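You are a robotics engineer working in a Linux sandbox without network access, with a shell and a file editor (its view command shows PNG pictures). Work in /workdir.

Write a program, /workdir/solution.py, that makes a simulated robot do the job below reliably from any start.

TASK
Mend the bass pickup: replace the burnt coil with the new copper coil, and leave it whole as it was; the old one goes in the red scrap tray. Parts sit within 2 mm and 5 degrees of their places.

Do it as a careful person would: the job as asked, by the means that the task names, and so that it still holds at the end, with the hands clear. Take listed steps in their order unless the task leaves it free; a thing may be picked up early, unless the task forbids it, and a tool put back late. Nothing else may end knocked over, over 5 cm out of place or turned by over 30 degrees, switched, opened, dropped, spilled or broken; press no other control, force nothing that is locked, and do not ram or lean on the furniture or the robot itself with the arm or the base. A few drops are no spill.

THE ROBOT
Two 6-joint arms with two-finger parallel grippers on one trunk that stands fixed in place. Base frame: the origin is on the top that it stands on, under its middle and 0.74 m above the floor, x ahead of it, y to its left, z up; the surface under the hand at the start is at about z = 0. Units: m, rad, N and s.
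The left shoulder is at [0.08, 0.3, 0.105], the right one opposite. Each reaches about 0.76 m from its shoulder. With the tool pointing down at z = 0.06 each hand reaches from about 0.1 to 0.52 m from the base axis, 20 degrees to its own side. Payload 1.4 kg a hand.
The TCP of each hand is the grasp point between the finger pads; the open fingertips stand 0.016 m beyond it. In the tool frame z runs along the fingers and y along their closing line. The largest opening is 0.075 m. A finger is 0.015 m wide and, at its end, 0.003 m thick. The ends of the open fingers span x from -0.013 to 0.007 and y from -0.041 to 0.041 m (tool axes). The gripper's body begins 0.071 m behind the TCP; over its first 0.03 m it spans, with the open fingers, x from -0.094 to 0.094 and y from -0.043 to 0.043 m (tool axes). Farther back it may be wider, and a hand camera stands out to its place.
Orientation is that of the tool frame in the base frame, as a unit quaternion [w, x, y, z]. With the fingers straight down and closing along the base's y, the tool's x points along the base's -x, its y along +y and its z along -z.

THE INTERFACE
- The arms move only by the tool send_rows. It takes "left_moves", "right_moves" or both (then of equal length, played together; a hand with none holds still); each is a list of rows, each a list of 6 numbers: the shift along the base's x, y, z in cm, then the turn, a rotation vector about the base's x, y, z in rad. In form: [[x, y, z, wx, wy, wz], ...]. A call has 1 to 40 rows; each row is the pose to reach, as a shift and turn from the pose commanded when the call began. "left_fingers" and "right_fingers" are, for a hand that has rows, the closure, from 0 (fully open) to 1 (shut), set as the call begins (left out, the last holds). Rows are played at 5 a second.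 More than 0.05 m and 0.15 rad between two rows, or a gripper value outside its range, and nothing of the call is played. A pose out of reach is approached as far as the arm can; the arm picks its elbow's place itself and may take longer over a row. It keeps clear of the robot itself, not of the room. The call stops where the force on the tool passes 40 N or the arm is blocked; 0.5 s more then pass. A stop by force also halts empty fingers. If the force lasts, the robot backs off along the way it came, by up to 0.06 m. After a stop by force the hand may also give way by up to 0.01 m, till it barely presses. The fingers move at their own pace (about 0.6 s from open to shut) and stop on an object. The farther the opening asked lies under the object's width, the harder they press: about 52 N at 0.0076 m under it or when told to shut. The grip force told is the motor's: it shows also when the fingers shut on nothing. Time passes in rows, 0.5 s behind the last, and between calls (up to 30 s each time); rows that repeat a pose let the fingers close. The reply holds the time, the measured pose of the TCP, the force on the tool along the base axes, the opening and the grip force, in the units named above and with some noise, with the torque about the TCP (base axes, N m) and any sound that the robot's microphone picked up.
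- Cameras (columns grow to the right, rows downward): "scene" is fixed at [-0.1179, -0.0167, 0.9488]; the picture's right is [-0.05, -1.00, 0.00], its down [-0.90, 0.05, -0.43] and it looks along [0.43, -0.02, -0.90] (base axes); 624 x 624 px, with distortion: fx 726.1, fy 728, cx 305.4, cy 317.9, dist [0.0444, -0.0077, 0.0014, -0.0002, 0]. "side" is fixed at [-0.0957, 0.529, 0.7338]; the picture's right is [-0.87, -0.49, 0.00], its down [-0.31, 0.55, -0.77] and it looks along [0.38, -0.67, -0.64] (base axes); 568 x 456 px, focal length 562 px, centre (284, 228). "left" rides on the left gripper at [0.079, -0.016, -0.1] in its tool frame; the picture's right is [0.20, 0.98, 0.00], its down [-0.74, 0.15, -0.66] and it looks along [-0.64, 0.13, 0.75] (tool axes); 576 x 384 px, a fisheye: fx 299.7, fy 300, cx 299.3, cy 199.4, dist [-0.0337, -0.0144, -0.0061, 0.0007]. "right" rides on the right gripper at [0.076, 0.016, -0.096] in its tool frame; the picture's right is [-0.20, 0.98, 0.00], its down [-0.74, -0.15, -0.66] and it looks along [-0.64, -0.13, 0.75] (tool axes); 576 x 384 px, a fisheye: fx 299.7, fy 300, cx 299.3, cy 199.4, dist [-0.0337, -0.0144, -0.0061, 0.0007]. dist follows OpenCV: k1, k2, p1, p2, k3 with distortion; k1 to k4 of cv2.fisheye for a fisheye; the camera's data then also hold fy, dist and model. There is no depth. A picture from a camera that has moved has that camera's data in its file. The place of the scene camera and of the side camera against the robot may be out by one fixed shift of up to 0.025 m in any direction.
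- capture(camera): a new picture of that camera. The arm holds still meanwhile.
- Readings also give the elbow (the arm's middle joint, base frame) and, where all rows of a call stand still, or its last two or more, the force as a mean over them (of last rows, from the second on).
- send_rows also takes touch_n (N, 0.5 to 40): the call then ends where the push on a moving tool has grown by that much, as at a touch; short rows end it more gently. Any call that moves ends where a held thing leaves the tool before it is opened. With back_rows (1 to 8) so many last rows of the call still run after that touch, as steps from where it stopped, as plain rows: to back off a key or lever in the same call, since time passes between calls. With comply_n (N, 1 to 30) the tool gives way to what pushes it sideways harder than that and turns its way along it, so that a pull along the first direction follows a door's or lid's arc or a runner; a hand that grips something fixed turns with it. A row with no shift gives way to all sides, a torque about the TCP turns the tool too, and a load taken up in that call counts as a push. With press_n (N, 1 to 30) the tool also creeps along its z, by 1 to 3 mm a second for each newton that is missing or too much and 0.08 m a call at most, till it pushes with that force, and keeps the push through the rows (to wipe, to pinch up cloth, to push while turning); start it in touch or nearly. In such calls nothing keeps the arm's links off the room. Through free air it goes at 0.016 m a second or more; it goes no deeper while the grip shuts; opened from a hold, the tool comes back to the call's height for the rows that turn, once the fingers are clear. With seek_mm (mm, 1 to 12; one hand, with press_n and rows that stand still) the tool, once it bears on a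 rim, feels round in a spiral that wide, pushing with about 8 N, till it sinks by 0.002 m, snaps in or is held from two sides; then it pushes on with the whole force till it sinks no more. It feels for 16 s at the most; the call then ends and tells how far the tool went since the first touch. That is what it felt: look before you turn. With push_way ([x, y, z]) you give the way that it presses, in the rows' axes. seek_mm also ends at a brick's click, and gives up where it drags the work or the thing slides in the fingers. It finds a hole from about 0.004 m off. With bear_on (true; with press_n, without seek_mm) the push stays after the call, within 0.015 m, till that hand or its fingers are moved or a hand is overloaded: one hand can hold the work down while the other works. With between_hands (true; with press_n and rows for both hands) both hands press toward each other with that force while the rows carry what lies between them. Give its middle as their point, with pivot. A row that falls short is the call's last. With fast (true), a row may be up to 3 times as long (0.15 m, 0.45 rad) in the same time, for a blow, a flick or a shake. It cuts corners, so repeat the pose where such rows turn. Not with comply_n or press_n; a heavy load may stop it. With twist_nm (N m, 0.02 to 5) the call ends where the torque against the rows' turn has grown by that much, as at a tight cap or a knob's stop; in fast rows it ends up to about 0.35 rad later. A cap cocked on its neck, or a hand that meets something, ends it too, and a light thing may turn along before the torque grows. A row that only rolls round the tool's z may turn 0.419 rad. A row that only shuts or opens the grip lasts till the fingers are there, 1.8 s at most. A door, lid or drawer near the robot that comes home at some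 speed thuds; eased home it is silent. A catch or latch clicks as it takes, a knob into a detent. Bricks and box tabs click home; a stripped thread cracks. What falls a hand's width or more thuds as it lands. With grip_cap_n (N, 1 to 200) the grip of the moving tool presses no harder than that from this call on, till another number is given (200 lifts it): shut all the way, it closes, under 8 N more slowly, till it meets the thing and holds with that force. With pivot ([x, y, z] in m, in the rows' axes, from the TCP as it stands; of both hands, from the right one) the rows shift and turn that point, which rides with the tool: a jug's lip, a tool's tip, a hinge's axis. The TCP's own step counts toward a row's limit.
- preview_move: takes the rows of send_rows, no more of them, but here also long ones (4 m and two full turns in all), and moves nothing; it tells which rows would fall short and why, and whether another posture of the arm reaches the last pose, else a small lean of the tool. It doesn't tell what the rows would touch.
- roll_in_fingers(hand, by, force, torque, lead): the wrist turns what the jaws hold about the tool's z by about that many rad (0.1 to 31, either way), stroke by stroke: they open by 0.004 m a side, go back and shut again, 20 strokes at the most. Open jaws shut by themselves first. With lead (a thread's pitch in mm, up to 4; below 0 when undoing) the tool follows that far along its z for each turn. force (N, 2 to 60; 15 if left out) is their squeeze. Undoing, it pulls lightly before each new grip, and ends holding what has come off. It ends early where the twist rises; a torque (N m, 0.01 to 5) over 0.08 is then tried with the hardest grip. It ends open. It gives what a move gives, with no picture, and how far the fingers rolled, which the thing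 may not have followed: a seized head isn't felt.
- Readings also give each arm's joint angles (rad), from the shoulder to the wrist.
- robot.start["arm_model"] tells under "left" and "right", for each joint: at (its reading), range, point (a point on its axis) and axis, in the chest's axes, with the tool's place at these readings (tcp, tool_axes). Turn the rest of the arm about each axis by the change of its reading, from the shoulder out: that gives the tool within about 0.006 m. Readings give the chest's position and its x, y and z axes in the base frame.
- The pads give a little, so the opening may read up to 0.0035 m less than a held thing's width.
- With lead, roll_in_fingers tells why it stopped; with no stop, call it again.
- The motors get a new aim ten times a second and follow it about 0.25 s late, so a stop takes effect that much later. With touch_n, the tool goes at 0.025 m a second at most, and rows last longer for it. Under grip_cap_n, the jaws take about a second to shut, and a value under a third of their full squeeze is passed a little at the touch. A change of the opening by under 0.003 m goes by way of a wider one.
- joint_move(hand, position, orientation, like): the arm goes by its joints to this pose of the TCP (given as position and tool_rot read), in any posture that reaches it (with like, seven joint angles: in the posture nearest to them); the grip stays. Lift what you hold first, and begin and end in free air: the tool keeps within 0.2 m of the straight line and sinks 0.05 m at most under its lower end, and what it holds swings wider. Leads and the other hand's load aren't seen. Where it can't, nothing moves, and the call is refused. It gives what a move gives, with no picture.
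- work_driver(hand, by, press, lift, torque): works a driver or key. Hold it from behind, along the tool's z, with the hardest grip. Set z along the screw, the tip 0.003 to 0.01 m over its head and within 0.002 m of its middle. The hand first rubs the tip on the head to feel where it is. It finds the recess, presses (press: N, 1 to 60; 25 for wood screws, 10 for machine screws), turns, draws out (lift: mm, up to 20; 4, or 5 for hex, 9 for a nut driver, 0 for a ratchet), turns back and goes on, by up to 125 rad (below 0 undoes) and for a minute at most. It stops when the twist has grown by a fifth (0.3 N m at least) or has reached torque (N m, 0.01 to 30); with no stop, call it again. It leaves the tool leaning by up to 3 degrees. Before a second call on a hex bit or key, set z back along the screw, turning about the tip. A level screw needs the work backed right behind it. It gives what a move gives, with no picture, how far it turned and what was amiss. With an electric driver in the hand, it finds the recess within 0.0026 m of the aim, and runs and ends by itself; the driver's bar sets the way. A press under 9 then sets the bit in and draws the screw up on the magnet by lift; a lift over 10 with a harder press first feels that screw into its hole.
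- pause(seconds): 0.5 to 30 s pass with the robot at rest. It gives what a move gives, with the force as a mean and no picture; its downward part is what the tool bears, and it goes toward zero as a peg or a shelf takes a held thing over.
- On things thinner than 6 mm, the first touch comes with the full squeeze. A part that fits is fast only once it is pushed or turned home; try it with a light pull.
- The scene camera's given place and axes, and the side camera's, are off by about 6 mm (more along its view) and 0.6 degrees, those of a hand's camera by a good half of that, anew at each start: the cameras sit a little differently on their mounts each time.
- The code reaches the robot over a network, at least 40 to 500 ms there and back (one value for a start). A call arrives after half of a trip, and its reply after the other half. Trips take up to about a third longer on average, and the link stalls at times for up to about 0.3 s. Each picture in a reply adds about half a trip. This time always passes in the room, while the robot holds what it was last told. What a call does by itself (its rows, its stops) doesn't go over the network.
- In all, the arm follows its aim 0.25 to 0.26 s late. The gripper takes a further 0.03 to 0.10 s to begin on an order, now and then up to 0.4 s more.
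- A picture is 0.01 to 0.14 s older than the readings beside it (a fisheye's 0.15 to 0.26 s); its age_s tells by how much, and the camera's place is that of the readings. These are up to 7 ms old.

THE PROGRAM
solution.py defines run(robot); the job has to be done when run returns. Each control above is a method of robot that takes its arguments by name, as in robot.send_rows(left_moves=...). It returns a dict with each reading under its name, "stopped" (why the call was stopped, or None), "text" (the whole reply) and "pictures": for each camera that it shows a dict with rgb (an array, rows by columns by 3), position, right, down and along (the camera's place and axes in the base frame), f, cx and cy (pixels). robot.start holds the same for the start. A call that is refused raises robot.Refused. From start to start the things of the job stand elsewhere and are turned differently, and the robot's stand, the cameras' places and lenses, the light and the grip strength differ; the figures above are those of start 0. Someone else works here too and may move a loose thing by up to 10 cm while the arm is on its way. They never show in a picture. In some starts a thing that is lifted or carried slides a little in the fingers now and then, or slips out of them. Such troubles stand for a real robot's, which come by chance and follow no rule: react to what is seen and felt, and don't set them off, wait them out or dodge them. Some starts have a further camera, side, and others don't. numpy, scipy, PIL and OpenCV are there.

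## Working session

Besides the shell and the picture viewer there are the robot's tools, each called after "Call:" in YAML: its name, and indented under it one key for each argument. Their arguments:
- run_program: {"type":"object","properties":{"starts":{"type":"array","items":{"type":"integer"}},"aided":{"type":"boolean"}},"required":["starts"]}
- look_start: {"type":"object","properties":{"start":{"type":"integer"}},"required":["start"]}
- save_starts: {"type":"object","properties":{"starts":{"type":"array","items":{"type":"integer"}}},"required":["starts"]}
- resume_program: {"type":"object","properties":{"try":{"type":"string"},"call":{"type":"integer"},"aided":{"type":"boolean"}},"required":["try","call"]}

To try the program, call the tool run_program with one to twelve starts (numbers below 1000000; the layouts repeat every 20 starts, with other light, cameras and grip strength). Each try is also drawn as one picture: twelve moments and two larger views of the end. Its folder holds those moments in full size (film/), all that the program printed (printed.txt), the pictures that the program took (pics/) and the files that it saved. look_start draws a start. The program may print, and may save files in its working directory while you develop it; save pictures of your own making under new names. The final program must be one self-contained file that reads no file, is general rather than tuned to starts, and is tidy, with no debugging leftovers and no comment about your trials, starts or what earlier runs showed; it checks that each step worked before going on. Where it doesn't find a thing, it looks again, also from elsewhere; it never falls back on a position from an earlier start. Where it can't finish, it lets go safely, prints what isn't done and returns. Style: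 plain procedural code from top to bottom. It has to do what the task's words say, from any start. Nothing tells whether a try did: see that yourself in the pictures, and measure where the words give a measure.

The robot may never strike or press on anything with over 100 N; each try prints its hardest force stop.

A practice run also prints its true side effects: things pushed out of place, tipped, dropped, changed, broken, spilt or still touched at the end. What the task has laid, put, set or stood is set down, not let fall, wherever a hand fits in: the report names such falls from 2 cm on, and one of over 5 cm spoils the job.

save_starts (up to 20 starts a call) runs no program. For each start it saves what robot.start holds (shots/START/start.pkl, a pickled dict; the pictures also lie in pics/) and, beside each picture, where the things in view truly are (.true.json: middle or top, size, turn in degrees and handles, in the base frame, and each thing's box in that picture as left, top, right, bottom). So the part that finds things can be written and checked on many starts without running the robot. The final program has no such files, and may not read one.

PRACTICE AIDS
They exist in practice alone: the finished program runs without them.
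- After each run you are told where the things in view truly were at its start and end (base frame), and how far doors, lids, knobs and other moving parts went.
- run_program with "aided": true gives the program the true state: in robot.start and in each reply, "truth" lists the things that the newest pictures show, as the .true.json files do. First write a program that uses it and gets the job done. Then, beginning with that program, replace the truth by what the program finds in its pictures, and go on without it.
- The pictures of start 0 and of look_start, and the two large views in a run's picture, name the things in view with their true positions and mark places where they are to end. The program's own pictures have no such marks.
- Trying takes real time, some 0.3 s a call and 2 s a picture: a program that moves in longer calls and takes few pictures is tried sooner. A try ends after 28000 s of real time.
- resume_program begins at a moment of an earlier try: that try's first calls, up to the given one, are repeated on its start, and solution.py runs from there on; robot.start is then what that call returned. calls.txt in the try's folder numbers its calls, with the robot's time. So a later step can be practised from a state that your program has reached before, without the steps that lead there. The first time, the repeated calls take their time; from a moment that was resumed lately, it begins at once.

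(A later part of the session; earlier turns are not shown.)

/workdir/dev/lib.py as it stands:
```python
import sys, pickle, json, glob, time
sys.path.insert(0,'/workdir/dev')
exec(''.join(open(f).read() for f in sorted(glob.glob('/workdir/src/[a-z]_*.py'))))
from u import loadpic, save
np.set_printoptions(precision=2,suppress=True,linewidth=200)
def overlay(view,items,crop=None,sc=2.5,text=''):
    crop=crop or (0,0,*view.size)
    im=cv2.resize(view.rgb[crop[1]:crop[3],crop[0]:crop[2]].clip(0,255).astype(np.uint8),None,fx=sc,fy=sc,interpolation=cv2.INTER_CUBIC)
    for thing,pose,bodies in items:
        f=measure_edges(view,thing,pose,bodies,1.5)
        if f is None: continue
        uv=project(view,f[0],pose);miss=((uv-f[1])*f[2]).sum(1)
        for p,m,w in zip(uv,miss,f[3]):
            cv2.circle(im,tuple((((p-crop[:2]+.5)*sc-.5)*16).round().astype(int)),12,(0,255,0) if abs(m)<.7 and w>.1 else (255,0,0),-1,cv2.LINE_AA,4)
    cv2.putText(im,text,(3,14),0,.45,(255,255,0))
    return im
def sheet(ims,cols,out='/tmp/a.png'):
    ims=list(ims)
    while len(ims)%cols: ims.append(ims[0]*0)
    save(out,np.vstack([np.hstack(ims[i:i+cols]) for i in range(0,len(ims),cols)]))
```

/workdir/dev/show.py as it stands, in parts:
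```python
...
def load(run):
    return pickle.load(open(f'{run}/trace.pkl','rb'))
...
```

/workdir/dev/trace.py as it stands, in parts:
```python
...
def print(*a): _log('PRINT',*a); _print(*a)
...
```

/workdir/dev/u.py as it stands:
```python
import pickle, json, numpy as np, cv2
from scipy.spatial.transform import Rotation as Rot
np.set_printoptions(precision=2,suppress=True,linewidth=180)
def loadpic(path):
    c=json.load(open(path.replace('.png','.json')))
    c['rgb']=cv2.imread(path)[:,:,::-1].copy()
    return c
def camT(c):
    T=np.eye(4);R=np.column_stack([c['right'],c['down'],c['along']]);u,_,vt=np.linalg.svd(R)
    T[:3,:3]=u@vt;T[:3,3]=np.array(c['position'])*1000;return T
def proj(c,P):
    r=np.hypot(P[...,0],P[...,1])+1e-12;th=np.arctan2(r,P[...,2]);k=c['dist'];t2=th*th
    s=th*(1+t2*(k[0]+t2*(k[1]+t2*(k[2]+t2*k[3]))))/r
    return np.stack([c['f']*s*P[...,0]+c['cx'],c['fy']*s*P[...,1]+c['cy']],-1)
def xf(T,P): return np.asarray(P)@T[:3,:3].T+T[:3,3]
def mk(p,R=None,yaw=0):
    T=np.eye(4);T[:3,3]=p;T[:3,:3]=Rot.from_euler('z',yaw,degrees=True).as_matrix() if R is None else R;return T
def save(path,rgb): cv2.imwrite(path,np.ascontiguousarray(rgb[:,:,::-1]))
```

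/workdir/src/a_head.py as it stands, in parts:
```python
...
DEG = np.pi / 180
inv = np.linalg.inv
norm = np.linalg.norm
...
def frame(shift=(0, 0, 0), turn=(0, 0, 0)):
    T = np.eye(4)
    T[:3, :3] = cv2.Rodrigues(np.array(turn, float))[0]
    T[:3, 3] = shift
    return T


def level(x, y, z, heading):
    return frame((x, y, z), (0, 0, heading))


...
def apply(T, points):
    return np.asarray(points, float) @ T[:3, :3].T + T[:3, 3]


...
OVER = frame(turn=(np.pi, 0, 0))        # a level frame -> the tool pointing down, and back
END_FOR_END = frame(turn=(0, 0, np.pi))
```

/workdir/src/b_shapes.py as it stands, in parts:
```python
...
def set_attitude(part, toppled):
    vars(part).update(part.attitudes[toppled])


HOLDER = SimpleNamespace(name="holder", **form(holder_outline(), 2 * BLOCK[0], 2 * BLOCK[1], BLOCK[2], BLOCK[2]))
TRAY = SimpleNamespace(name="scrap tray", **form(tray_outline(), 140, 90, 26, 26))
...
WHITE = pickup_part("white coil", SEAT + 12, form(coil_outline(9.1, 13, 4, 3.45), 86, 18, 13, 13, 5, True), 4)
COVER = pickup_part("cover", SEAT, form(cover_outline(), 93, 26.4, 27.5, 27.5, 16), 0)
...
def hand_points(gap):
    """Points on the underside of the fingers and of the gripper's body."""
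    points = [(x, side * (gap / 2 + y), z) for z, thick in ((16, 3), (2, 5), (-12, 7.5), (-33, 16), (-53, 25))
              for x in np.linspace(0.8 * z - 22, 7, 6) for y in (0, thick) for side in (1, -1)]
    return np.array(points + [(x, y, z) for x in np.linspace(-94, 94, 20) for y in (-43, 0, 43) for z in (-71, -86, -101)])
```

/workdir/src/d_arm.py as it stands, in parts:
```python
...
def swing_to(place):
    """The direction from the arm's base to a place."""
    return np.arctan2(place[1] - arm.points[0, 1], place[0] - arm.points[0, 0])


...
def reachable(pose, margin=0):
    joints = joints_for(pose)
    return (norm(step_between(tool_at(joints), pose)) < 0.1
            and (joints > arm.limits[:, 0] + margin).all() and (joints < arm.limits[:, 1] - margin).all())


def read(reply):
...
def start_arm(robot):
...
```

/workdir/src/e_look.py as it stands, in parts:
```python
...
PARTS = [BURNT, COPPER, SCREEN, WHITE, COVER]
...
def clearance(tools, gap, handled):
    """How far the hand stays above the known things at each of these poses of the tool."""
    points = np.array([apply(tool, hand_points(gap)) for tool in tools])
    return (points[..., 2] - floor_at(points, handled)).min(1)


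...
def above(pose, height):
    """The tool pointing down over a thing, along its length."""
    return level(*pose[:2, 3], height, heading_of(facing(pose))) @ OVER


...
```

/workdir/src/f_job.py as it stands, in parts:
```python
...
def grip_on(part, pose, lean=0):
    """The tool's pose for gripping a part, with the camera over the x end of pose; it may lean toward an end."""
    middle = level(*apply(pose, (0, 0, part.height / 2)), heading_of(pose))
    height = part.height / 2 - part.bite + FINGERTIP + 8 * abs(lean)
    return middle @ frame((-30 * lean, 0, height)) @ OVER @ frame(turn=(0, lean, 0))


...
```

Call:
run_program:
  starts: [6,14,15,18]
  aided: true

```text
start 6: the program ran to its end; ended at 435 s after 204 calls; force stops 0; side effects: none; picture: runs/014_start6/film.png
truly, at the start (base frame, m): copper coil middle [0.211, -0.08, 0.006], turned 156.0 degrees; white taped coil middle [0.319, -0.165, 0.044], turned -90.0 degrees; blue pickup cover middle [0.319, -0.165, 0.039], turned -90.0 degrees; scrap top [0.334, -0.325, 0.004], turned 0.0 degrees; valve shield middle [0.429, 0.225, 0.03], turned -90.0 degrees; valve shield middle [0.429, 0.169, 0.03], turned -90.0 degrees; green pilot jewel middle [0.369, 0.225, 0.009], turned -90.0 degrees; red scrap tray middle [0.334, -0.325, 0.013], turned 0.0 degrees; valve shield middle [0.489, 0.225, 0.03], turned -90.0 degrees; pointer knob middle [0.309, 0.225, 0.008], turned -100.0 degrees; valve shield middle [0.429, 0.113, 0.03], turned -90.0 degrees; pointer knob middle [0.309, 0.169, 0.008], turned -145.0 degrees; red fuse cap middle [0.369, 0.113, 0.01], turned -90.0 degrees; pointer knob middle [0.309, 0.113, 0.008], turned -60.0 degrees; pointer knob middle [0.249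, 0.225, 0.008], turned -70.0 degrees; pointer knob middle [0.249, 0.169, 0.008], turned -125.0 degrees
truly, at the end (base frame, m): copper coil middle [0.319, -0.165, 0.03], turned -90.0 degrees; white taped coil middle [0.319, -0.165, 0.044], turned -90.0 degrees; blue pickup cover middle [0.319, -0.165, 0.039], turned -90.0 degrees; burnt coil middle [0.333, -0.326, 0.01], turned 180.0 degrees; scrap top [0.334, -0.325, 0.004], turned 0.0 degrees; valve shield middle [0.429, 0.225, 0.03], turned -90.0 degrees; valve shield middle [0.429, 0.169, 0.03], turned -90.0 degrees; green pilot jewel middle [0.369, 0.225, 0.009], turned -90.0 degrees; valve shield middle [0.489, 0.225, 0.03], turned -90.0 degrees; pointer knob middle [0.309, 0.225, 0.008], turned -100.0 degrees; valve shield middle [0.429, 0.113, 0.03], turned -90.0 degrees; pointer knob middle [0.309, 0.169, 0.008], turned -145.0 degrees; red scrap tray middle [0.334, -0.325, 0.013], turned 0.0 degrees; red fuse cap middle [0.369, 0.113, 0.01], turned -90.0 degrees; pointer knob middle [0.309, 0.113, 0.008], turned -60.0 degrees; pointer knob middle [0.249, 0.225, 0.008], turned -70.0 degrees
The pickup is mended and the burnt coil is in the scrap tray.

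start 14: the program ran to its end; ended at 776 s after 435 calls; force stops 0; side effects: none; picture: runs/014_start14/film.png
truly, at the start (base frame, m): copper coil middle [0.217, 0.049, 0.006], turned -112.0 degrees; blue pickup cover middle [0.269, -0.115, 0.039], turned -90.0 degrees; scrap top [0.284, -0.275, 0.004], turned 0.0 degrees; valve shield middle [0.379, 0.275, 0.03], turned -90.0 degrees; valve shield middle [0.439, 0.275, 0.03], turned -90.0 degrees; valve shield middle [0.379, 0.219, 0.03], turned -90.0 degrees; green pilot jewel middle [0.319, 0.275, 0.009], turned -90.0 degrees; valve shield middle [0.379, 0.163, 0.03], turned -90.0 degrees; red scrap tray middle [0.284, -0.275, 0.013], turned 0.0 degrees; pointer knob middle [0.259, 0.275, 0.008], turned -100.0 degrees; red fuse cap middle [0.319, 0.163, 0.01], turned -90.0 degrees; pointer knob middle [0.259, 0.219, 0.008], turned -145.0 degrees; red patch plug middle [0.31, -0.422, 0.007], turned -90.0 degrees; pickup leaflet middle [0.509, -0.124, 0.133], turned -92.0 degrees; pointer knob middle [0.259, 0.163, 0.008], turned -60.0 degrees; pointer knob middle [0.199, 0.275, 0.008], turned -70.0 degrees
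truly, at the end (base frame, m): copper coil middle [0.269, -0.115, 0.03], turned -90.0 degrees; blue pickup cover middle [0.269, -0.115, 0.039], turned -90.0 degrees; burnt coil middle [0.282, -0.275, 0.01], turned 180.0 degrees; scrap top [0.284, -0.275, 0.004], turned 0.0 degrees; valve shield middle [0.379, 0.275, 0.03], turned -90.0 degrees; valve shield middle [0.439, 0.275, 0.03], turned -90.0 degrees; valve shield middle [0.379, 0.219, 0.03], turned -90.0 degrees; green pilot jewel middle [0.319, 0.275, 0.009], turned -90.0 degrees; valve shield middle [0.379, 0.163, 0.03], turned -90.0 degrees; pointer knob middle [0.259, 0.275, 0.008], turned -100.0 degrees; red scrap tray middle [0.284, -0.275, 0.013], turned 0.0 degrees; red fuse cap middle [0.319, 0.163, 0.01], turned -90.0 degrees; pointer knob middle [0.259, 0.219, 0.008], turned -145.0 degrees; pickup leaflet middle [0.509, -0.124, 0.133], turned -92.0 degrees; red patch plug middle [0.31, -0.422, 0.007], turned -90.0 degrees; pointer knob middle [0.259, 0.163, 0.008], turned -60.0 degrees
The pickup is mended and the burnt coil is in the scrap tray.

start 15: the program ran to its end; ended at 493 s after 208 calls; force stops 0; side effects: none; picture: runs/014_start15/film.png
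truly, at the start (base frame, m): copper coil middle [0.394, -0.101, 0.006], turned -54.0 degrees; white taped coil middle [0.269, -0.115, 0.044], turned -90.0 degrees; blue pickup cover middle [0.269, -0.115, 0.039], turned -90.0 degrees; scrap top [0.284, -0.275, 0.004], turned 0.0 degrees; valve shield middle [0.379, 0.275, 0.03], turned -90.0 degrees; valve shield middle [0.439, 0.275, 0.03], turned -90.0 degrees; valve shield middle [0.379, 0.219, 0.03], turned -90.0 degrees; green pilot jewel middle [0.319, 0.275, 0.009], turned -90.0 degrees; valve shield middle [0.379, 0.163, 0.03], turned -90.0 degrees; red scrap tray middle [0.284, -0.275, 0.013], turned 0.0 degrees; pointer knob middle [0.259, 0.275, 0.008], turned -100.0 degrees; red fuse cap middle [0.319, 0.163, 0.01], turned -90.0 degrees; pointer knob middle [0.259, 0.219, 0.008], turned -145.0 degrees; red patch plug middle [0.31, -0.422, 0.007], turned -90.0 degrees; pointer knob middle [0.259, 0.163, 0.008], turned -60.0 degrees; pointer knob middle [0.199, 0.275, 0.008], turned -70.0 degrees
truly, at the end (base frame, m): copper coil middle [0.394, -0.101, 0.006], turned -54.0 degrees; steel screen middle [0.269, -0.115, 0.039], turned -90.0 degrees; white taped coil middle [0.212, -0.137, 0.009], turned -102.0 degrees; blue pickup cover middle [0.185, -0.114, 0.014], turned -88.0 degrees; burnt coil middle [0.269, -0.115, 0.03], turned -90.0 degrees; scrap top [0.284, -0.275, 0.004], turned 0.0 degrees; valve shield middle [0.379, 0.275, 0.03], turned -90.0 degrees; valve shield middle [0.439, 0.275, 0.03], turned -90.0 degrees; valve shield middle [0.379, 0.219, 0.03], turned -90.0 degrees; green pilot jewel middle [0.319, 0.275, 0.009], turned -90.0 degrees; valve shield middle [0.379, 0.163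, 0.03], turned -90.0 degrees; pointer knob middle [0.259, 0.275, 0.008], turned -100.0 degrees; red fuse cap middle [0.319, 0.163, 0.01], turned -90.0 degrees; red scrap tray middle [0.284, -0.275, 0.013], turned 0.0 degrees; pointer knob middle [0.259, 0.219, 0.008], turned -145.0 degrees; red patch plug middle [0.31, -0.422, 0.007], turned -90.0 degrees
The white coil is not in the fingers.
The white coil is not in the fingers.
Stopped: the white coil could not be brought to its place. Not done: lift off the white coil, lift off the steel screen, lay the burnt coil in the scrap tray, fit the copper coil, fit the steel screen, fit the white coil, fit the cover.

start 18: the program ran to its end; ended at 302 s after 124 calls; force stops 0; side effects: none; picture: runs/014_start18/film.png
truly, at the start (base frame, m): copper coil middle [0.127, 0.014, 0.006], turned -128.0 degrees; white taped coil middle [0.269, -0.115, 0.044], turned -90.0 degrees; blue pickup cover middle [0.269, -0.115, 0.039], turned -90.0 degrees; scrap top [0.284, -0.275, 0.004], turned 0.0 degrees; valve shield middle [0.379, 0.275, 0.03], turned -90.0 degrees; valve shield middle [0.439, 0.275, 0.03], turned -90.0 degrees; valve shield middle [0.379, 0.219, 0.03], turned -90.0 degrees; green pilot jewel middle [0.319, 0.275, 0.009], turned -90.0 degrees; valve shield middle [0.379, 0.163, 0.03], turned -90.0 degrees; red scrap tray middle [0.284, -0.275, 0.013], turned 0.0 degrees; pointer knob middle [0.259, 0.275, 0.008], turned -100.0 degrees; red fuse cap middle [0.319, 0.163, 0.01], turned -90.0 degrees; pointer knob middle [0.259, 0.219, 0.008], turned -145.0 degrees; red patch plug middle [0.31, -0.422, 0.007], turned -90.0 degrees; pointer knob middle [0.259, 0.163, 0.008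], turned -60.0 degrees; pointer knob middle [0.199, 0.275, 0.008], turned -70.0 degrees
truly, at the end (base frame, m): copper coil middle [0.127, 0.014, 0.006], turned -128.0 degrees; steel screen middle [0.269, -0.115, 0.04], turned -90.0 degrees; white taped coil middle [0.269, -0.115, 0.044], turned -90.0 degrees; blue pickup cover middle [0.415, 0.04, 0.013], turned -16.0 degrees; burnt coil middle [0.269, -0.115, 0.031], turned -90.0 degrees; scrap top [0.284, -0.275, 0.004], turned 0.0 degrees; valve shield middle [0.379, 0.275, 0.03], turned -90.0 degrees; valve shield middle [0.439, 0.275, 0.03], turned -90.0 degrees; valve shield middle [0.379, 0.219, 0.03], turned -90.0 degrees; green pilot jewel middle [0.319, 0.275, 0.009], turned -90.0 degrees; valve shield middle [0.379, 0.163, 0.03], turned -90.0 degrees; red scrap tray middle [0.284, -0.275, 0.013], turned 0.0 degrees; pointer knob middle [0.259, 0.275, 0.008], turned -100.0 degrees; red fuse cap middle [0.319, 0.163, 0.01], turned -90.0 degrees; pointer knob middle [0.259, 0.219, 0.008], turned -145.0 degrees; red patch plug middle [0.31, -0.422, 0.007], turned -90.0 degrees
The cover is not in the fingers.
Stopped: the cover is out of reach. Not done: lift off the cover, lift off the white coil, lift off the steel screen, lay the burnt coil in the scrap tray, fit the copper coil, fit the steel screen, fit the white coil, fit the cover.
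```

```bash
cd /workdir && cat > dev/tr.sh <<'EOF'
#!/bin/bash
# tr.sh run from to [extra grep -v pattern] : compact trace
awk -v a=$2 -v b=$3 '$1>=a && $1<=b' /workdir/runs/$1/trace.txt | grep -v -E "sway|fingers [0-9]{2} ->${4:+|$4}" | sed -E 's/ +/ /g; s/ \[[-0-9. ]+\|[-0-9. ]+\] gap/ gap/; s/ pic [0-9]+//' | awk '{k=$2 $3 $4; if ($2=="PREVIEW" && k==p) next; p=k; print}' | cut -c1-${W:-150}
EOF
chmod +x dev/tr.sh; dev/tr.sh 014_start18 28 130 | head -90
```

```text
 28 move (256.2 -120.1 51.9 h-91.4 t0.0) gap 47.2 t 65
 29 fingers 0 -> 25.9
 30 move (256.2 -120.1 85.4 h-91.4 t0.0) gap 25.9 t 69
 31 see cover (255.9 -119.0 56.5 h-91.1 t0.1) rel[-1.00 -0.31 57.08 | 0.0 0.2 0.3] grip[-1.09 -0.01 -27.28 | 0.0 -0.1 -0.0] true [270, -114, 70] -90.0
 31 > park view
 31 > set_down (333.7 -132.6 0.0 h-91.1 t0.0)
 31 INJECT cover (0, 40, 35) (0, 0, 0)
 32 move (296.2 -122.1 61.7 h-91.3 t0.0) gap 25.9 t 72
 34 move (295.9 -123.6 76.9 h-91.2 t0.2) gap 41.0 t 74
 35 fingers 0 -> 0.0
 35 < set_down False
 36 > locate cover
 37 see holder (255.8 -120.2 0.7 h-91.3 t0.1) 99/100 
 37 see cover None 60/0 true [375, -122, 14] -89.0 180
 37 see cover None 15/0 true [375, -122, 14] -89.0 180
 38 move (295.0 -147.8 95.0 h-91.2 t0.0) gap 46.4 t 81
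 39 see holder (255.2 -120.2 0.4 h-91.2 t0.1) 99/100 
 39 see cover None 44/0 true [375, -122, 14] -89.0 180
 39 see cover None 16/0 true [375, -122, 14] -89.0 180
 39 see cover (362.7 -127.4 0.0 h89.4 t0.0) 32/100 19/97 19/86 true [375, -122, 14] -89.0 180
 39 see cover* (359.1 -118.4 -0.0 h89.4 t0.0) 56/87 55/87 17/86 true [375, -122, 14] -89.0 180
 39 see cover (351.4 -125.1 6.1 h92.5 t16.1) 53/100 46/100 44/100 true [375, -122, 14] -89.0 180
 39 see cover* (367.5 -124.3 -19.7 h89.8 t7.5) 93/100 95/97 90/98 true [375, -122, 14] -89.0 180
 39 > stand_up cover
 39 > top_direction cover
 40 move (342.5 -124.2 88.0 h179.8 t0.0) gap 46.4 t 91
 41 see cover* (364.1 -130.3 -9.7 h88.1 t3.6) 79/100 67/100 39/100 true [375, -122, 14] -89.0 180
 41 < top_direction [ 1. -0.03 -0.02]
 41 > take cover
 42 > choose_grip cover
 43 < choose_grip (array([[ -0. , 0.99, 0.13, 367
 44 move (369.2 -124.4 42.6 h-90.2 t0.0) gap 46.4 t 98
 45 see cover* None 20/50 true [375, -122, 14] -89.0 180
 45 see cover* (360.8 -140.9 -5.6 h89.9 t0.3) 63/89 44/100 34/93 true [375, -122, 14] -89.0 180
 45 > choose_grip cover
 46 < choose_grip (array([[ -0. , 1. , 0. , 360
 47 move (360.8 -140.8 56.8 h-90.1 t0.0) gap 46.4 t 102
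 48 see cover* (361.7 -140.2 -10.3 h88.1 t7.0) 45/67 true [375, -122, 14] -89.0 180
 48 see cover* (361.6 -129.3 -1.1 h89.8 t0.2) 49/81 41/63 23/79 true [375, -122, 14] -89.0 180
 48 > locate cover
 49 see cover None 34/72 true [375, -122, 14] -89.0 180
 50 move (360.8 -165.9 95.0 h-90.1 t0.0) gap 46.4 t 105
 51 see cover None 38/37 true [375, -122, 14] -89.0 180
 51 see cover None 49/39 34/40 27/40 true [375, -122, 14] -89.0 180
 51 see cover* None 48/55 42/45 44/39 true [375, -122, 14] -89.0 180
 51 see cover None 52/49 53/39 38/51 true [375, -122, 14] -89.0 180
 51 see cover* (362.9 -110.6 -18.9 h88.6 t6.2) 77/45 61/47 73/38 true [375, -122, 14] -89.0 180
 52 move (341.7 -124.8 95.0 h139.9 t0.0) gap 46.4 t 117
 53 see cover None 34/82 true [375, -122, 14] -89.0 180
 53 see cover (361.1 -127.4 -2.8 h89.9 t0.3) 47/88 26/84 22/79 true [375, -122, 14] -89.0 180
 53 see cover* (360.9 -127.8 -2.5 h89.8 t0.1) 55/87 39/75 36/77 true [375, -122, 14] -89.0 180
 53 see cover (364.0 -131.4 -9.1 h89.0 t1.3) 61/89 44/100 49/87 true [375, -122, 14] -89.0 180
 53 see cover* (366.3 -134.9 -13.8 h88.7 t2.2) 92/89 80/100 73/100 true [375, -122, 14] -89.0 180
 53 > stand_up cover
 53 > top_direction cover
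 54 move (341.3 -134.4 88.0 h178.7 t0.0) gap 46.4 t 124
 55 see cover* (366.8 -124.3 -17.4 h90.3 t7.6) 87/100 64/100 63/100 true [375, -122, 14] -89.0 180
 55 < top_direction [ 0.99 0.01 -0.13]
 55 > take cover
 56 > choose_grip cover
 57 < choose_grip (array([[ -0.02, 1. , 0.01, 366
 58 move (366.4 -134.4 48.6 h-91.3 t0.0) gap 46.4 t 131
 59 see cover* (363.7 -134.6 -16.9 h90.0 t1.9) 67/87 true [375, -122, 14] -89.0 180
 59 see cover* (361.1 -112.5 -6.4 h90.1 t0.4) 79/80 42/88 24/79 true [375, -122, 14] -89.0 180
 59 > choose_grip cover
 60 < choose_grip (array([[ 0. , 1. , 0. , 361
 61 move (361.1 -112.5 56.0 h-89.9 t0.0) gap 46.4 t 135
 62 see cover* (362.6 -108.7 -11.5 h91.6 t7.2) 58/93 true [375, -122, 14] -89.0 180
 62 see cover* (361.0 -111.0 -5.6 h89.8 t0.3) 65/89 59/92 22/78 true [375, -122, 14] -89.0 180
 63 move (361.0 -110.9 42.8 h-90.2 t0.0) gap 46.4 t 137
 64 move (361.0 -110.9 26.2 h-90.2 t0.0) gap 46.4 t 138
 65 fingers 0 -> 25.9
 66 move (361.0 -110.9 70.1 h-90.2 t0.0) gap 25.9 t 143
 67 see cover* (362.0 -111.5 34.7 h89.8 t1.3) grip[-1.04 0.87 -32.60 | 0.3 1.5 -0.1] true [376, -122, 51] -89.0 177
 67 see cover* (362.0 -120.9 33.8 h89.6 t0.2) grip[8.30 0.93 -33.55 | 0.3 0.4 -0.2] true [376, -122, 51] -89.0 177
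 67 > park view roll_upright
 67 > roll_upright view
 67 < roll_upright False
 68 move (257.6 -10.3 85.0 h-91.2 t0.0) gap 25.9 t 148
 69 > roll_upright view
 71 move (372.5 3.0 41.1 h-47.2 t61.9) gap 25.9 t 155
 72 move (372.5 3.0 29.1 h-47.2 t61.9) gap 25.9 t 156
 74 move (357.8 -10.5 44.7 h-47.2 t61.9) gap 33.8 t 160
 75 move (383.3 35.6 95.0 h132.6 t0.0) gap 33.8 t 168
 75 < roll_upright True
 76 > locate cover
 77 see cover None 27/70 true [419, 23, 14] -43.0 180
 78 move (383.3 35.6 95.0 h132.6 t0.0) gap 47.9 t 172
 79 see cover None 29/85 true [419, 23, 14] -43.0 180
 79 see cover (406.0 20.1 0.1 h136.1 t0.1) 52/100 29/97 26/80 true [419, 23, 14] -43.0 180
```

View /workdir/runs/014_start18/film.png

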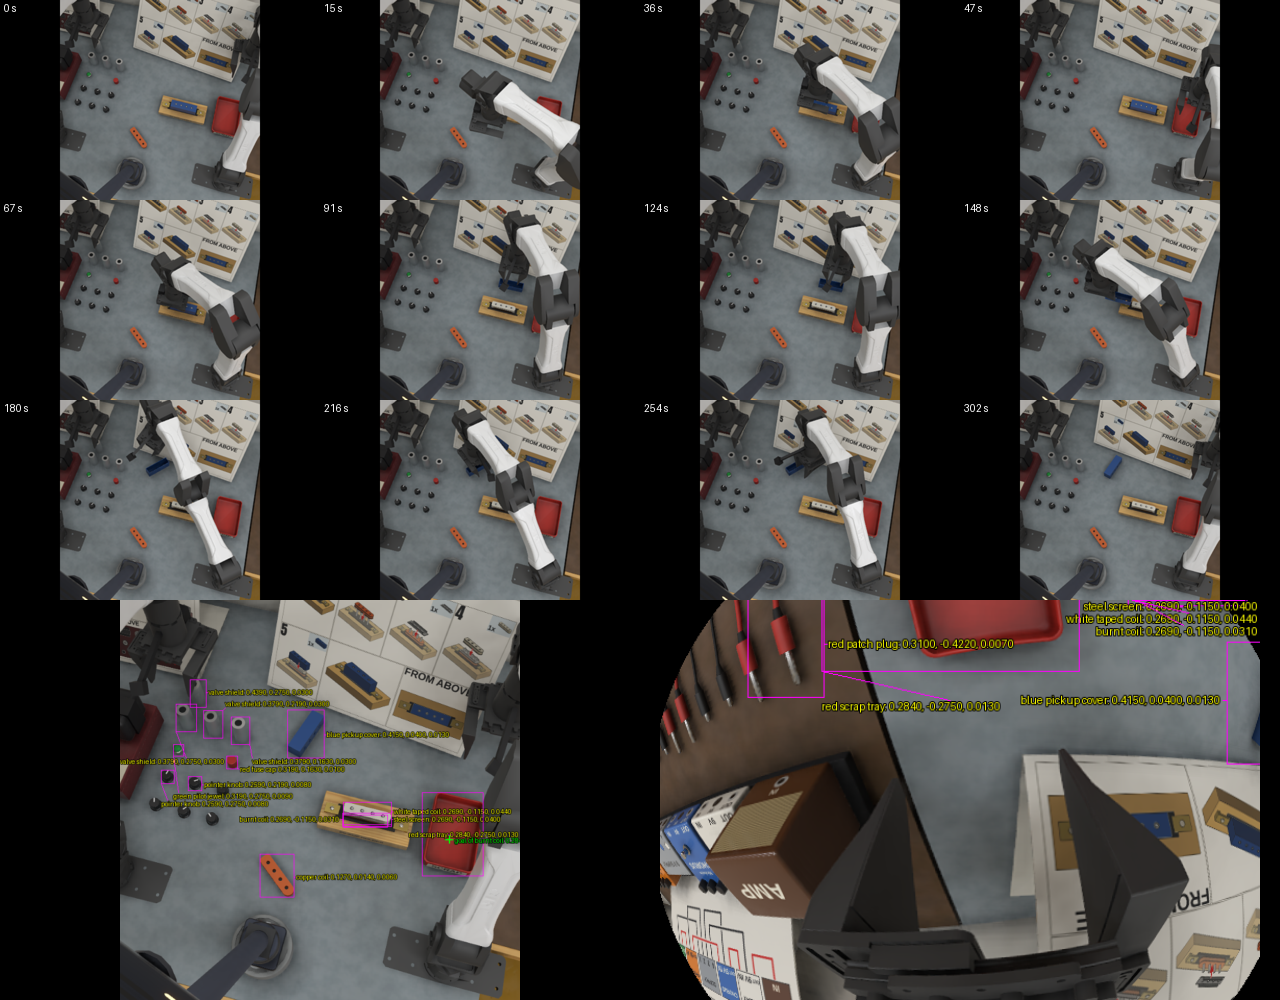

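```bash
cd /workdir && grep -E "INJECT|PRINT|STOPPED|TEXT|nudge|roll_upright [TF]|top_direction \[|> take|> locate" runs/014_start14/trace.txt | sed -E 's/ +/ /g' | tr '\n' ';' | cut -c1-2600; echo; dev/tr.sh 014_start15 46 100 "choose_grip|holder" | head -64; RAW=1 python3 dev/show.py 014_start18 3 1.5 160,0,450,230 39 41 45 53 67 79
```

```text
 23 > take cover; 32 INJECT cover (0, -110, 22) (55, 0, 0); 33 TEXT ["right hand out of reach, approached as far as the arm can: row 13 (row 13: the arm would meet the robot's body; short by 0.006 m and 0.035 rad)"]; 34 TEXT ["right hand out of reach, approached as far as the arm can: row 4 (row 4: the arm would meet the robot's body; short by 0.009 m and 0.052 rad)"]; 38 > locate cover; 47 < top_direction [ 0.99 0.03 -0.11]; 47 > take cover; 57 < roll_upright False; 63 < roll_upright False; 65 < roll_upright False; 70 < roll_upright False; 72 < roll_upright False; 80 < roll_upright True; 81 > locate cover; 86 < top_direction [0.65 0.76 0.04]; 86 > take cover; 96 < roll_upright False;102 < roll_upright False;104 < roll_upright False;110 < roll_upright False;112 < roll_upright False;120 TEXT ['right hand out of reach, approached as far as the arm can: row 29 (row 29: joint 4 at its end (1 is at the shoulder); short by 0.008 m and 0.052 rad)'];121 < roll_upright True;122 > locate cover;125 > take white coil;136 INJECT white coil (0, 48, 30) (0, 0, 0);141 > locate white coil;144 > take steel screen;158 > locate steel screen;159 > take burnt coil;177 > locate burnt coil;178 > take copper coil;187 INJECT copper coil (-20, -100, 18) (-60, 0, 0);192 > locate copper coil;195 > take copper coil;215 > locate copper coil;216 > take steel screen;244 > locate steel screen;245 > take white coil;249 > nudge white coil;254 > locate white coil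;257 > take white coil;272 > locate white coil;273 > take white coil;304 > locate white coil;305 > take cover;319 TEXT ['right hand out of reach, approached as far as the arm can: row 1 (row 1: joint 6 at its end (1 is at the shoulder); short by 0.008 m and 0.07 rad)'];320 TEXT ['right hand out of reach, approached as far as the arm can: row 1 (row 1: joint 6 at its end (1 is at the shoulder); short by 0.008 m and 0.087 rad)'];321 TEXT ['right hand out of reach, approached as far as the arm can: row 1 (row 1: joint 6 at its end (1 is at the shoulder); short by 0.008 m and 0.087 rad)'];323 TEXT ['right hand out of reach, approached as far as the arm can: row 1 (row 1: joint 6 at its end (1 is at the shoulder); short by 0.008 m and 0.087 rad)'];324 TEXT ['right hand out of reach, approached as far as the arm can: row 1 (row 1: joint 6 at its end (1 is at the shoulder); short by 0.008 m and 0.087 rad)'];325 TEXT ['right hand out of reach, approached as far as the arm can: row 1 (row 1: joint 6 at its end (1 is at the shoulder); short by 0.007 m and 0.087 rad)'];327 TEXT ['right hand out of reach, approached as far as the arm can: row 1

 46 see white coil (262.6 -118.6 57.2 h-89.9 t0.1) rel[0.44 -0.14 57.71 | -0.1 -0.3 0.2] grip[-0.07 0.01 -21.99 | 0.0 0.1 0.2] true [269, -115, 64] -9
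 46 > park view
 46 > set_down (152.8 12.0 0.0 h-89.9 t0.0)
 46 INJECT white coil (5, -30, 45) (0, 0, 10)
 47 move (232.7 -123.1 66.4 h-80.4 t0.1) gap 17.5 t 95
 49 move (230.6 -124.8 79.4 h-80.0 t0.5) gap 32.3 t 98
 50 fingers 0 -> 0.0
 50 < set_down False
 51 > locate white coil
 52 see white coil None 44/46/7 true [237, -122, 29] -80.0 0
 52 see white coil None 21/22/81 true [237, -122, 29] -80.0 0
 53 move (234.7 -149.5 95.0 h-79.8 t0.0) gap 38.0 t 105
 54 see white coil None 33/31/4 true [237, -122, 29] -80.0 0
 54 see white coil None 33/28/80 true [237, -122, 29] -80.0 0
 54 see white coil (231.4 -104.2 0.3 h99.9 t0.0) 40/36/100 39/36/100 30/29/92 true [237, -122, 29] -80.0 0
 54 see white coil* (236.0 -118.9 -0.5 h100.0 t0.1) 73/88 68/89 62/79 true [237, -122, 29] -80.0 0
 54 see white coil (231.2 -124.7 19.2 h-79.9 t3.4) 61/76/100 61/76/100 58/75/100 true [237, -122, 29] -80.0 0
 54 see white coil* (227.8 -118.8 3.3 h98.7 t31.9) 79/99 83/93 83/92 true [237, -122, 29] -80.0 0
 54 > take white coil
 57 move (231.6 -124.8 68.2 h-79.9 t0.0) gap 38.0 t 119
 58 see white coil (229.8 -123.9 20.5 h-79.7 t2.9) 76/63/100 true [237, -122, 29] -80.0 0
 59 move (223.2 -125.2 55.5 h-79.7 t0.0) gap 38.0 t 121
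 60 move (223.2 -125.2 44.5 h-79.7 t0.0) gap 38.0 t 122
 62 fingers 0 -> 0.0
 62 PRINT The white coil is not in the fingers.
 63 > locate white coil
 64 see white coil None 32/32/0 true [212, -119, 9] -86.0 90
 64 see white coil None 26/23/0 true [212, -119, 9] -86.0 90
 65 move (234.2 -148.5 95.0 h-79.7 t0.0) gap 38.0 t 134
 66 see white coil None 41/43/5 true [212, -119, 9] -86.0 90
 66 see white coil None 27/26/1 true [212, -119, 9] -86.0 90
 66 see white coil (209.4 -123.4 1.0 h93.0 t0.2) 32/31/99 24/26/79 19/22/63 true [212, -119, 9] -86.0 90
 66 see white coil* (206.8 -120.3 -1.2 h93.4 t0.4) 92/100 81/94 68/81 true [212, -119, 9] -86.0 90
 66 see white coil (213.1 -120.3 -2.9 h-86.8 t31.6) 52/47/100 51/52/100 52/51/99 true [212, -119, 9] -86.0 90
 66 see white coil* (206.6 -119.6 -3.2 h93.3 t0.2) 98/100 97/100 95/100 true [212, -119, 9] -86.0 90
 66 > stand_up white coil
 66 > top_direction white coil
 67 move (181.6 -121.0 88.0 h-176.7 t0.0) gap 38.0 t 145
 68 see white coil* (209.7 -119.8 -3.5 h93.5 t6.6) 77/100 77/100 70/100 true [212, -119, 9] -86.0 90
 68 < top_direction [0.99 0.06 0.11]
 68 > take white coil
 71 move (206.6 -119.5 50.8 h-86.7 t0.0) gap 33.4 t 152
 72 see white coil* (206.3 -119.0 -2.5 h93.7 t1.5) 95/100 true [212, -119, 9] -86.0 90
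 72 > nudge white coil
 73 fingers 0 -> 0.0
 74 move (202.4 -61.2 45.8 h-86.3 t0.0) gap 0.0 t 158
 76 move (222.8 -96.5 45.3 h-86.5 t1.6) gap 0.0 t 165
 77 > locate white coil
 78 see white coil None 12/16/51 true [215, -142, 9] -95.0 90
 79 move (208.0 -143.9 95.0 h-86.3 t0.0) gap 33.1 t 170
 80 see white coil None 20/21/36 true [215, -142, 9] -95.0 90
 80 see white coil (207.8 -145.5 0.2 h85.0 t0.1) 34/34/96 25/24/86 23/20/75 true [215, -142, 9] -95.0 90
 80 see white coil* (209.6 -144.9 3.2 h85.2 t0.6) 90/95 80/89 77/84 true [215, -142, 9] -95.0 90
 80 see white coil (202.0 -144.4 5.7 h85.3 t38.3) 55/51/100 55/47/100 54/51/100 true [215, -142, 9] -95.0 90
 80 see white coil* (209.7 -147.9 7.0 h84.8 t8.0) 98/100 98/100 90/100 true [215, -142, 9] -95.0 90
 80 > stand_up white coil
 80 > top_direction white coil
 81 move (184.8 -145.6 88.0 h174.8 t0.0) gap 33.1 t 182
 82 see white coil* (212.6 -144.8 -4.5 h84.9 t7.3) 79/100 79/100 79/100 true [215, -142, 9] -95.0 90
 82 < top_direction [ 0.99 -0.09 0.13]
 82 > take white coil
 85 move (209.5 -146.6 60.9 h-95.2 t0.0) gap 33.1 t 189
 86 see white coil* (207.8 -145.5 4.6 h84.5 t7.0) 95/100 true [215, -142, 9] -95.0 90
 86 > nudge white coil
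```

View /tmp/a.png

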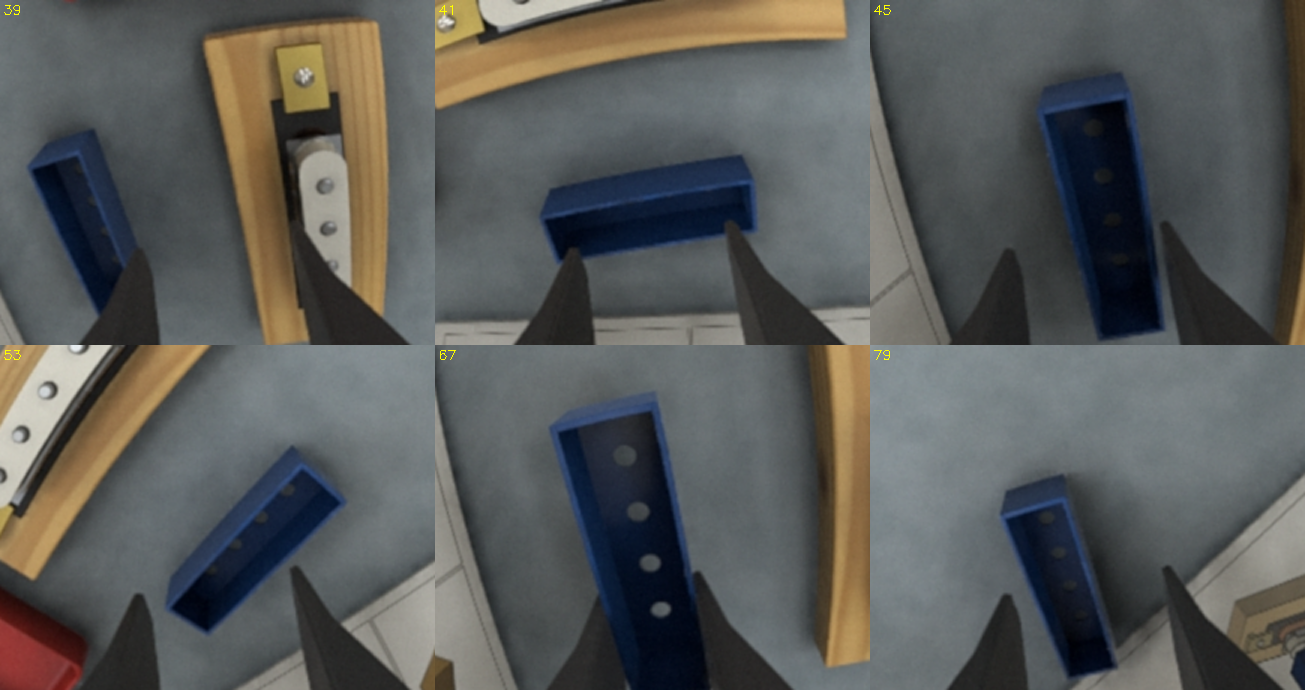

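```bash
cd /workdir && cat > /tmp/t8.py <<'EOF'
exec(open('/workdir/dev/lib.py').read())
class R: start=pickle.load(open('/workdir/shots/0/start.pkl','rb'))
start_arm(R)
far=level(900,900,0,0)
for p in PARTS: p.pose=far
print('max reach',[r for r in range(440,540,10) if reachable(level(60+r*.8,-300+r*.6,19,-90*DEG)@OVER)][-1],[r for r in range(400,540,10) if reachable(level(60+r*.8,-300+r*.6,70,-90*DEG)@OVER)][-1])
HOLDER.pose=level(269,-115,0,-90*DEG);TRAY.pose=level(284,-275,0,0)
for part in (COVER,WHITE):
    set_attitude(part,True)
    angle = np.arctan2(part.width, part.height) + 16 * DEG
    tilted = frame((0, 0, part.width / 2 * np.sin(angle) ), (angle, 0, 0))
    print(part.name,angle/DEG)
    for y in range(90,-210,-30):
        row=''
        for turn in (0,-40,-80,40):
            for x in range(140,430,25):
                ok=0
                for k,e in enumerate((np.eye(4),END_FOR_END)):
                    grip=inv(grip_on(part,np.eye(4)))@e
                    goal=level(x,y,0,swing_to((x,y))+(turn-90)*DEG)@tilted@inv(grip)
                    pts=apply(goal,hand_points(part.width))
                    if clearance([goal],part.width,part)[0]>6 and reachable(goal) and norm(pts[:,:2],axis=1).min()>70 and norm(pts[:,:2]-(60,-300),axis=1).min()>130 and reachable(above(level(x,y,0,0),60)): ok+=1+k
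                row+='.abX'[ok]
            row+='  '
        print('%4d'%y,row)
    print('lowest body',pts[-180:,2].min().round(1))
EOF
python3 /tmp/t8.py; grep -E "roll_upright|INJECT" -A3 runs/014_start14/trace.txt | grep -E "move|true" | cut -c1-150 | head -20; dev/tr.sh 014_start14 245 257 "choose_grip|holder"
```

```text
max reach 470 440
cover 62.169139327907416
  90 ............  ..aaaaa.....  ............  bbbbb.......  
  60 ............  ...aaaaa....  ....aa......  bb..........  
  30 ............  ...aaaaa....  ....aaaa....  ............  
   0 ............  ....aaaa....  ....aaaaa...  ............  
 -30 ............  ....a.......  ...aaaaaaa..  ............  
 -60 ............  ....a.......  ...aa.......  ............  
 -90 ............  ............  ..aaa.......  ............  
-120 ............  ............  ...aa.......  ............  
-150 ............  ............  ....a.......  ............  
-180 ............  ............  ............  ............  
lowest body 22.1
white coil 51.83765295427829
  90 ...XXXX.....  ..aaaaa.....  ...aaaa.....  bbbbbbb.....  
  60 ...X..XX....  ...aaaaa....  ....aaaa....  bbbbbbbb....  
  30 ..Xa..a.XX..  ...aaaaaaa..  ...aaaaaaa..  bbb......b..  
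   0 ..XXa.....X.  ...aaaaaa...  ...aaaaaaaa.  b.........b.  
 -30 .XXX.....b.X  ..........aa  ...a....aaaa  ..........bb  
 -60 ...........X  ...........a  ..aa....aaaa  ........b.bb  
 -90 ..........X.  ...........a  ..aa.....aaa  ........bbbb  
-120 .........b..  ...........a  ...a.....a..  .........bbb  
-150 ............  ...........a  .........a..  ............  
-180 ............  ............  ...........a  ............  
lowest body 31.7
 34    move (141.6 -117.7 37.4 h-90.9 t55.2) [-3.02 57.72 24.62 | -5.6 -3.6 0.7] gap 26.4 t 77
 58    move (274.8 -7.8 85.0 h-90.6 t0.0) [1.33 -1.35 0.42 | 0.1 0.4 -0.0] gap 25.6 t 140
 64    move (193.7 -117.0 85.0 h-90.6 t0.0) [-0.35 -0.32 -1.57 | 0.2 -0.2 -0.2] gap 25.6 t 144
 66    move (353.7 -118.5 85.0 h-90.6 t0.0) [-0.38 0.39 -0.61 | 0.3 0.3 -0.2] gap 25.6 t 148
 71    move (272.6 -227.7 85.0 h-90.6 t0.0) [0.66 -0.52 0.76 | 0.3 0.1 -0.0] gap 25.6 t 153
 73    move (194.8 -7.0 85.0 h-90.6 t0.0) [-1.27 -1.93 0.22 | -0.4 0.1 0.0] gap 25.6 t 158
 76     move (355.1 35.7 40.5 h-40.9 t61.7) [0.53 -7.38 0.50 | -1.2 0.1 -0.0] gap 25.6 t 165
 77     move (355.1 35.7 28.5 h-40.9 t61.7) [-2.18 -0.46 -0.50 | -0.1 0.4 0.1] gap 25.6 t 166
 82   see cover pic 82 None 12/0  true [347, 32, 13] -40.0 90
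 97    move (274.8 -7.8 85.0 h-90.6 t0.0) [-0.90 0.25 1.67 | -0.7 -0.7 0.2] gap 27.2 t 216
103    move (193.7 -117.0 85.0 h-90.6 t0.0) [-0.54 1.51 3.51 | -0.3 0.3 -0.1] gap 27.2 t 220
105    move (353.7 -118.5 85.0 h-90.6 t0.0) [-0.73 0.74 4.44 | -0.9 -0.5 -0.3] gap 27.2 t 224
111    move (272.6 -227.7 85.0 h-90.6 t0.0) [0.96 0.80 3.54 | -0.2 -0.1 0.2] gap 27.2 t 230
113    move (194.8 -7.0 85.0 h-90.6 t0.0) [-1.38 -0.31 3.00 | -0.8 0.1 0.1] gap 27.2 t 234
116     move (343.2 64.3 40.7 h141.9 t62.5) [0.76 6.36 0.99 | 1.2 0.5 -0.2] gap 27.2 t 244
117     move (343.2 64.3 28.7 h141.9 t62.5) [1.00 -0.97 -0.29 | -0.1 0.3 0.0] gap 27.2 t 245
123   see cover pic 123 None 13/27  true [342, 71, 14] -37.0 0
137    move (321.1 -119.3 54.9 h-90.3 t0.3) [0.38 -0.32 -3.52 | -0.3 0.0 -0.4] gap 17.2 t 292
139    move (321.2 -119.3 66.1 h-90.5 t0.5) [1.00 0.01 1.10 | 0.2 0.0 -0.2] gap 32.0 t 295
188   move (188.9 -96.6 26.5 h-90.1 t59.7) [-70.42 19.55 28.14 | 10.7 16.8 14.6] gap 20.0 t 378
245 see steel screen (273.0 -117.2 35.7 h-90.4 t0.1) 87/99 rel[-0.23 -0.03 35.09 | 0.0 -0.0 0.1] true [269, -115, 40] -90.0 0
245 > bring white coil fit is_fitted
245 > take white coil
248 move (323.3 -122.1 48.5 h-94.1 t0.0) gap 38.0 t 496
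249 see white coil (322.8 -120.2 -0.9 h-94.1 t0.2) 95/79/100 true [319, -118, 7] -94.0 0
249 > nudge white coil
250 fingers 0 -> 0.0
251 move (318.6 -178.1 44.7 h-94.1 t0.0) gap 0.0 t 503
253 move (344.0 -141.1 46.5 h-94.3 t0.5) gap 0.0 t 510
254 > locate white coil
255 see white coil None 22/20/41 true [324, -97, 7] -81.0 0
256 move (321.0 -145.2 95.0 h-94.1 t0.0) gap 38.0 t 514
257 see white coil None 25/24/63 true [324, -97, 7] -81.0 0
257 see white coil (326.7 -99.3 -0.5 h-81.6 t0.2) 71/91/100 54/55/81 53/51/81 true [324, -97, 7] -81.0 0
257 > take white coil
```

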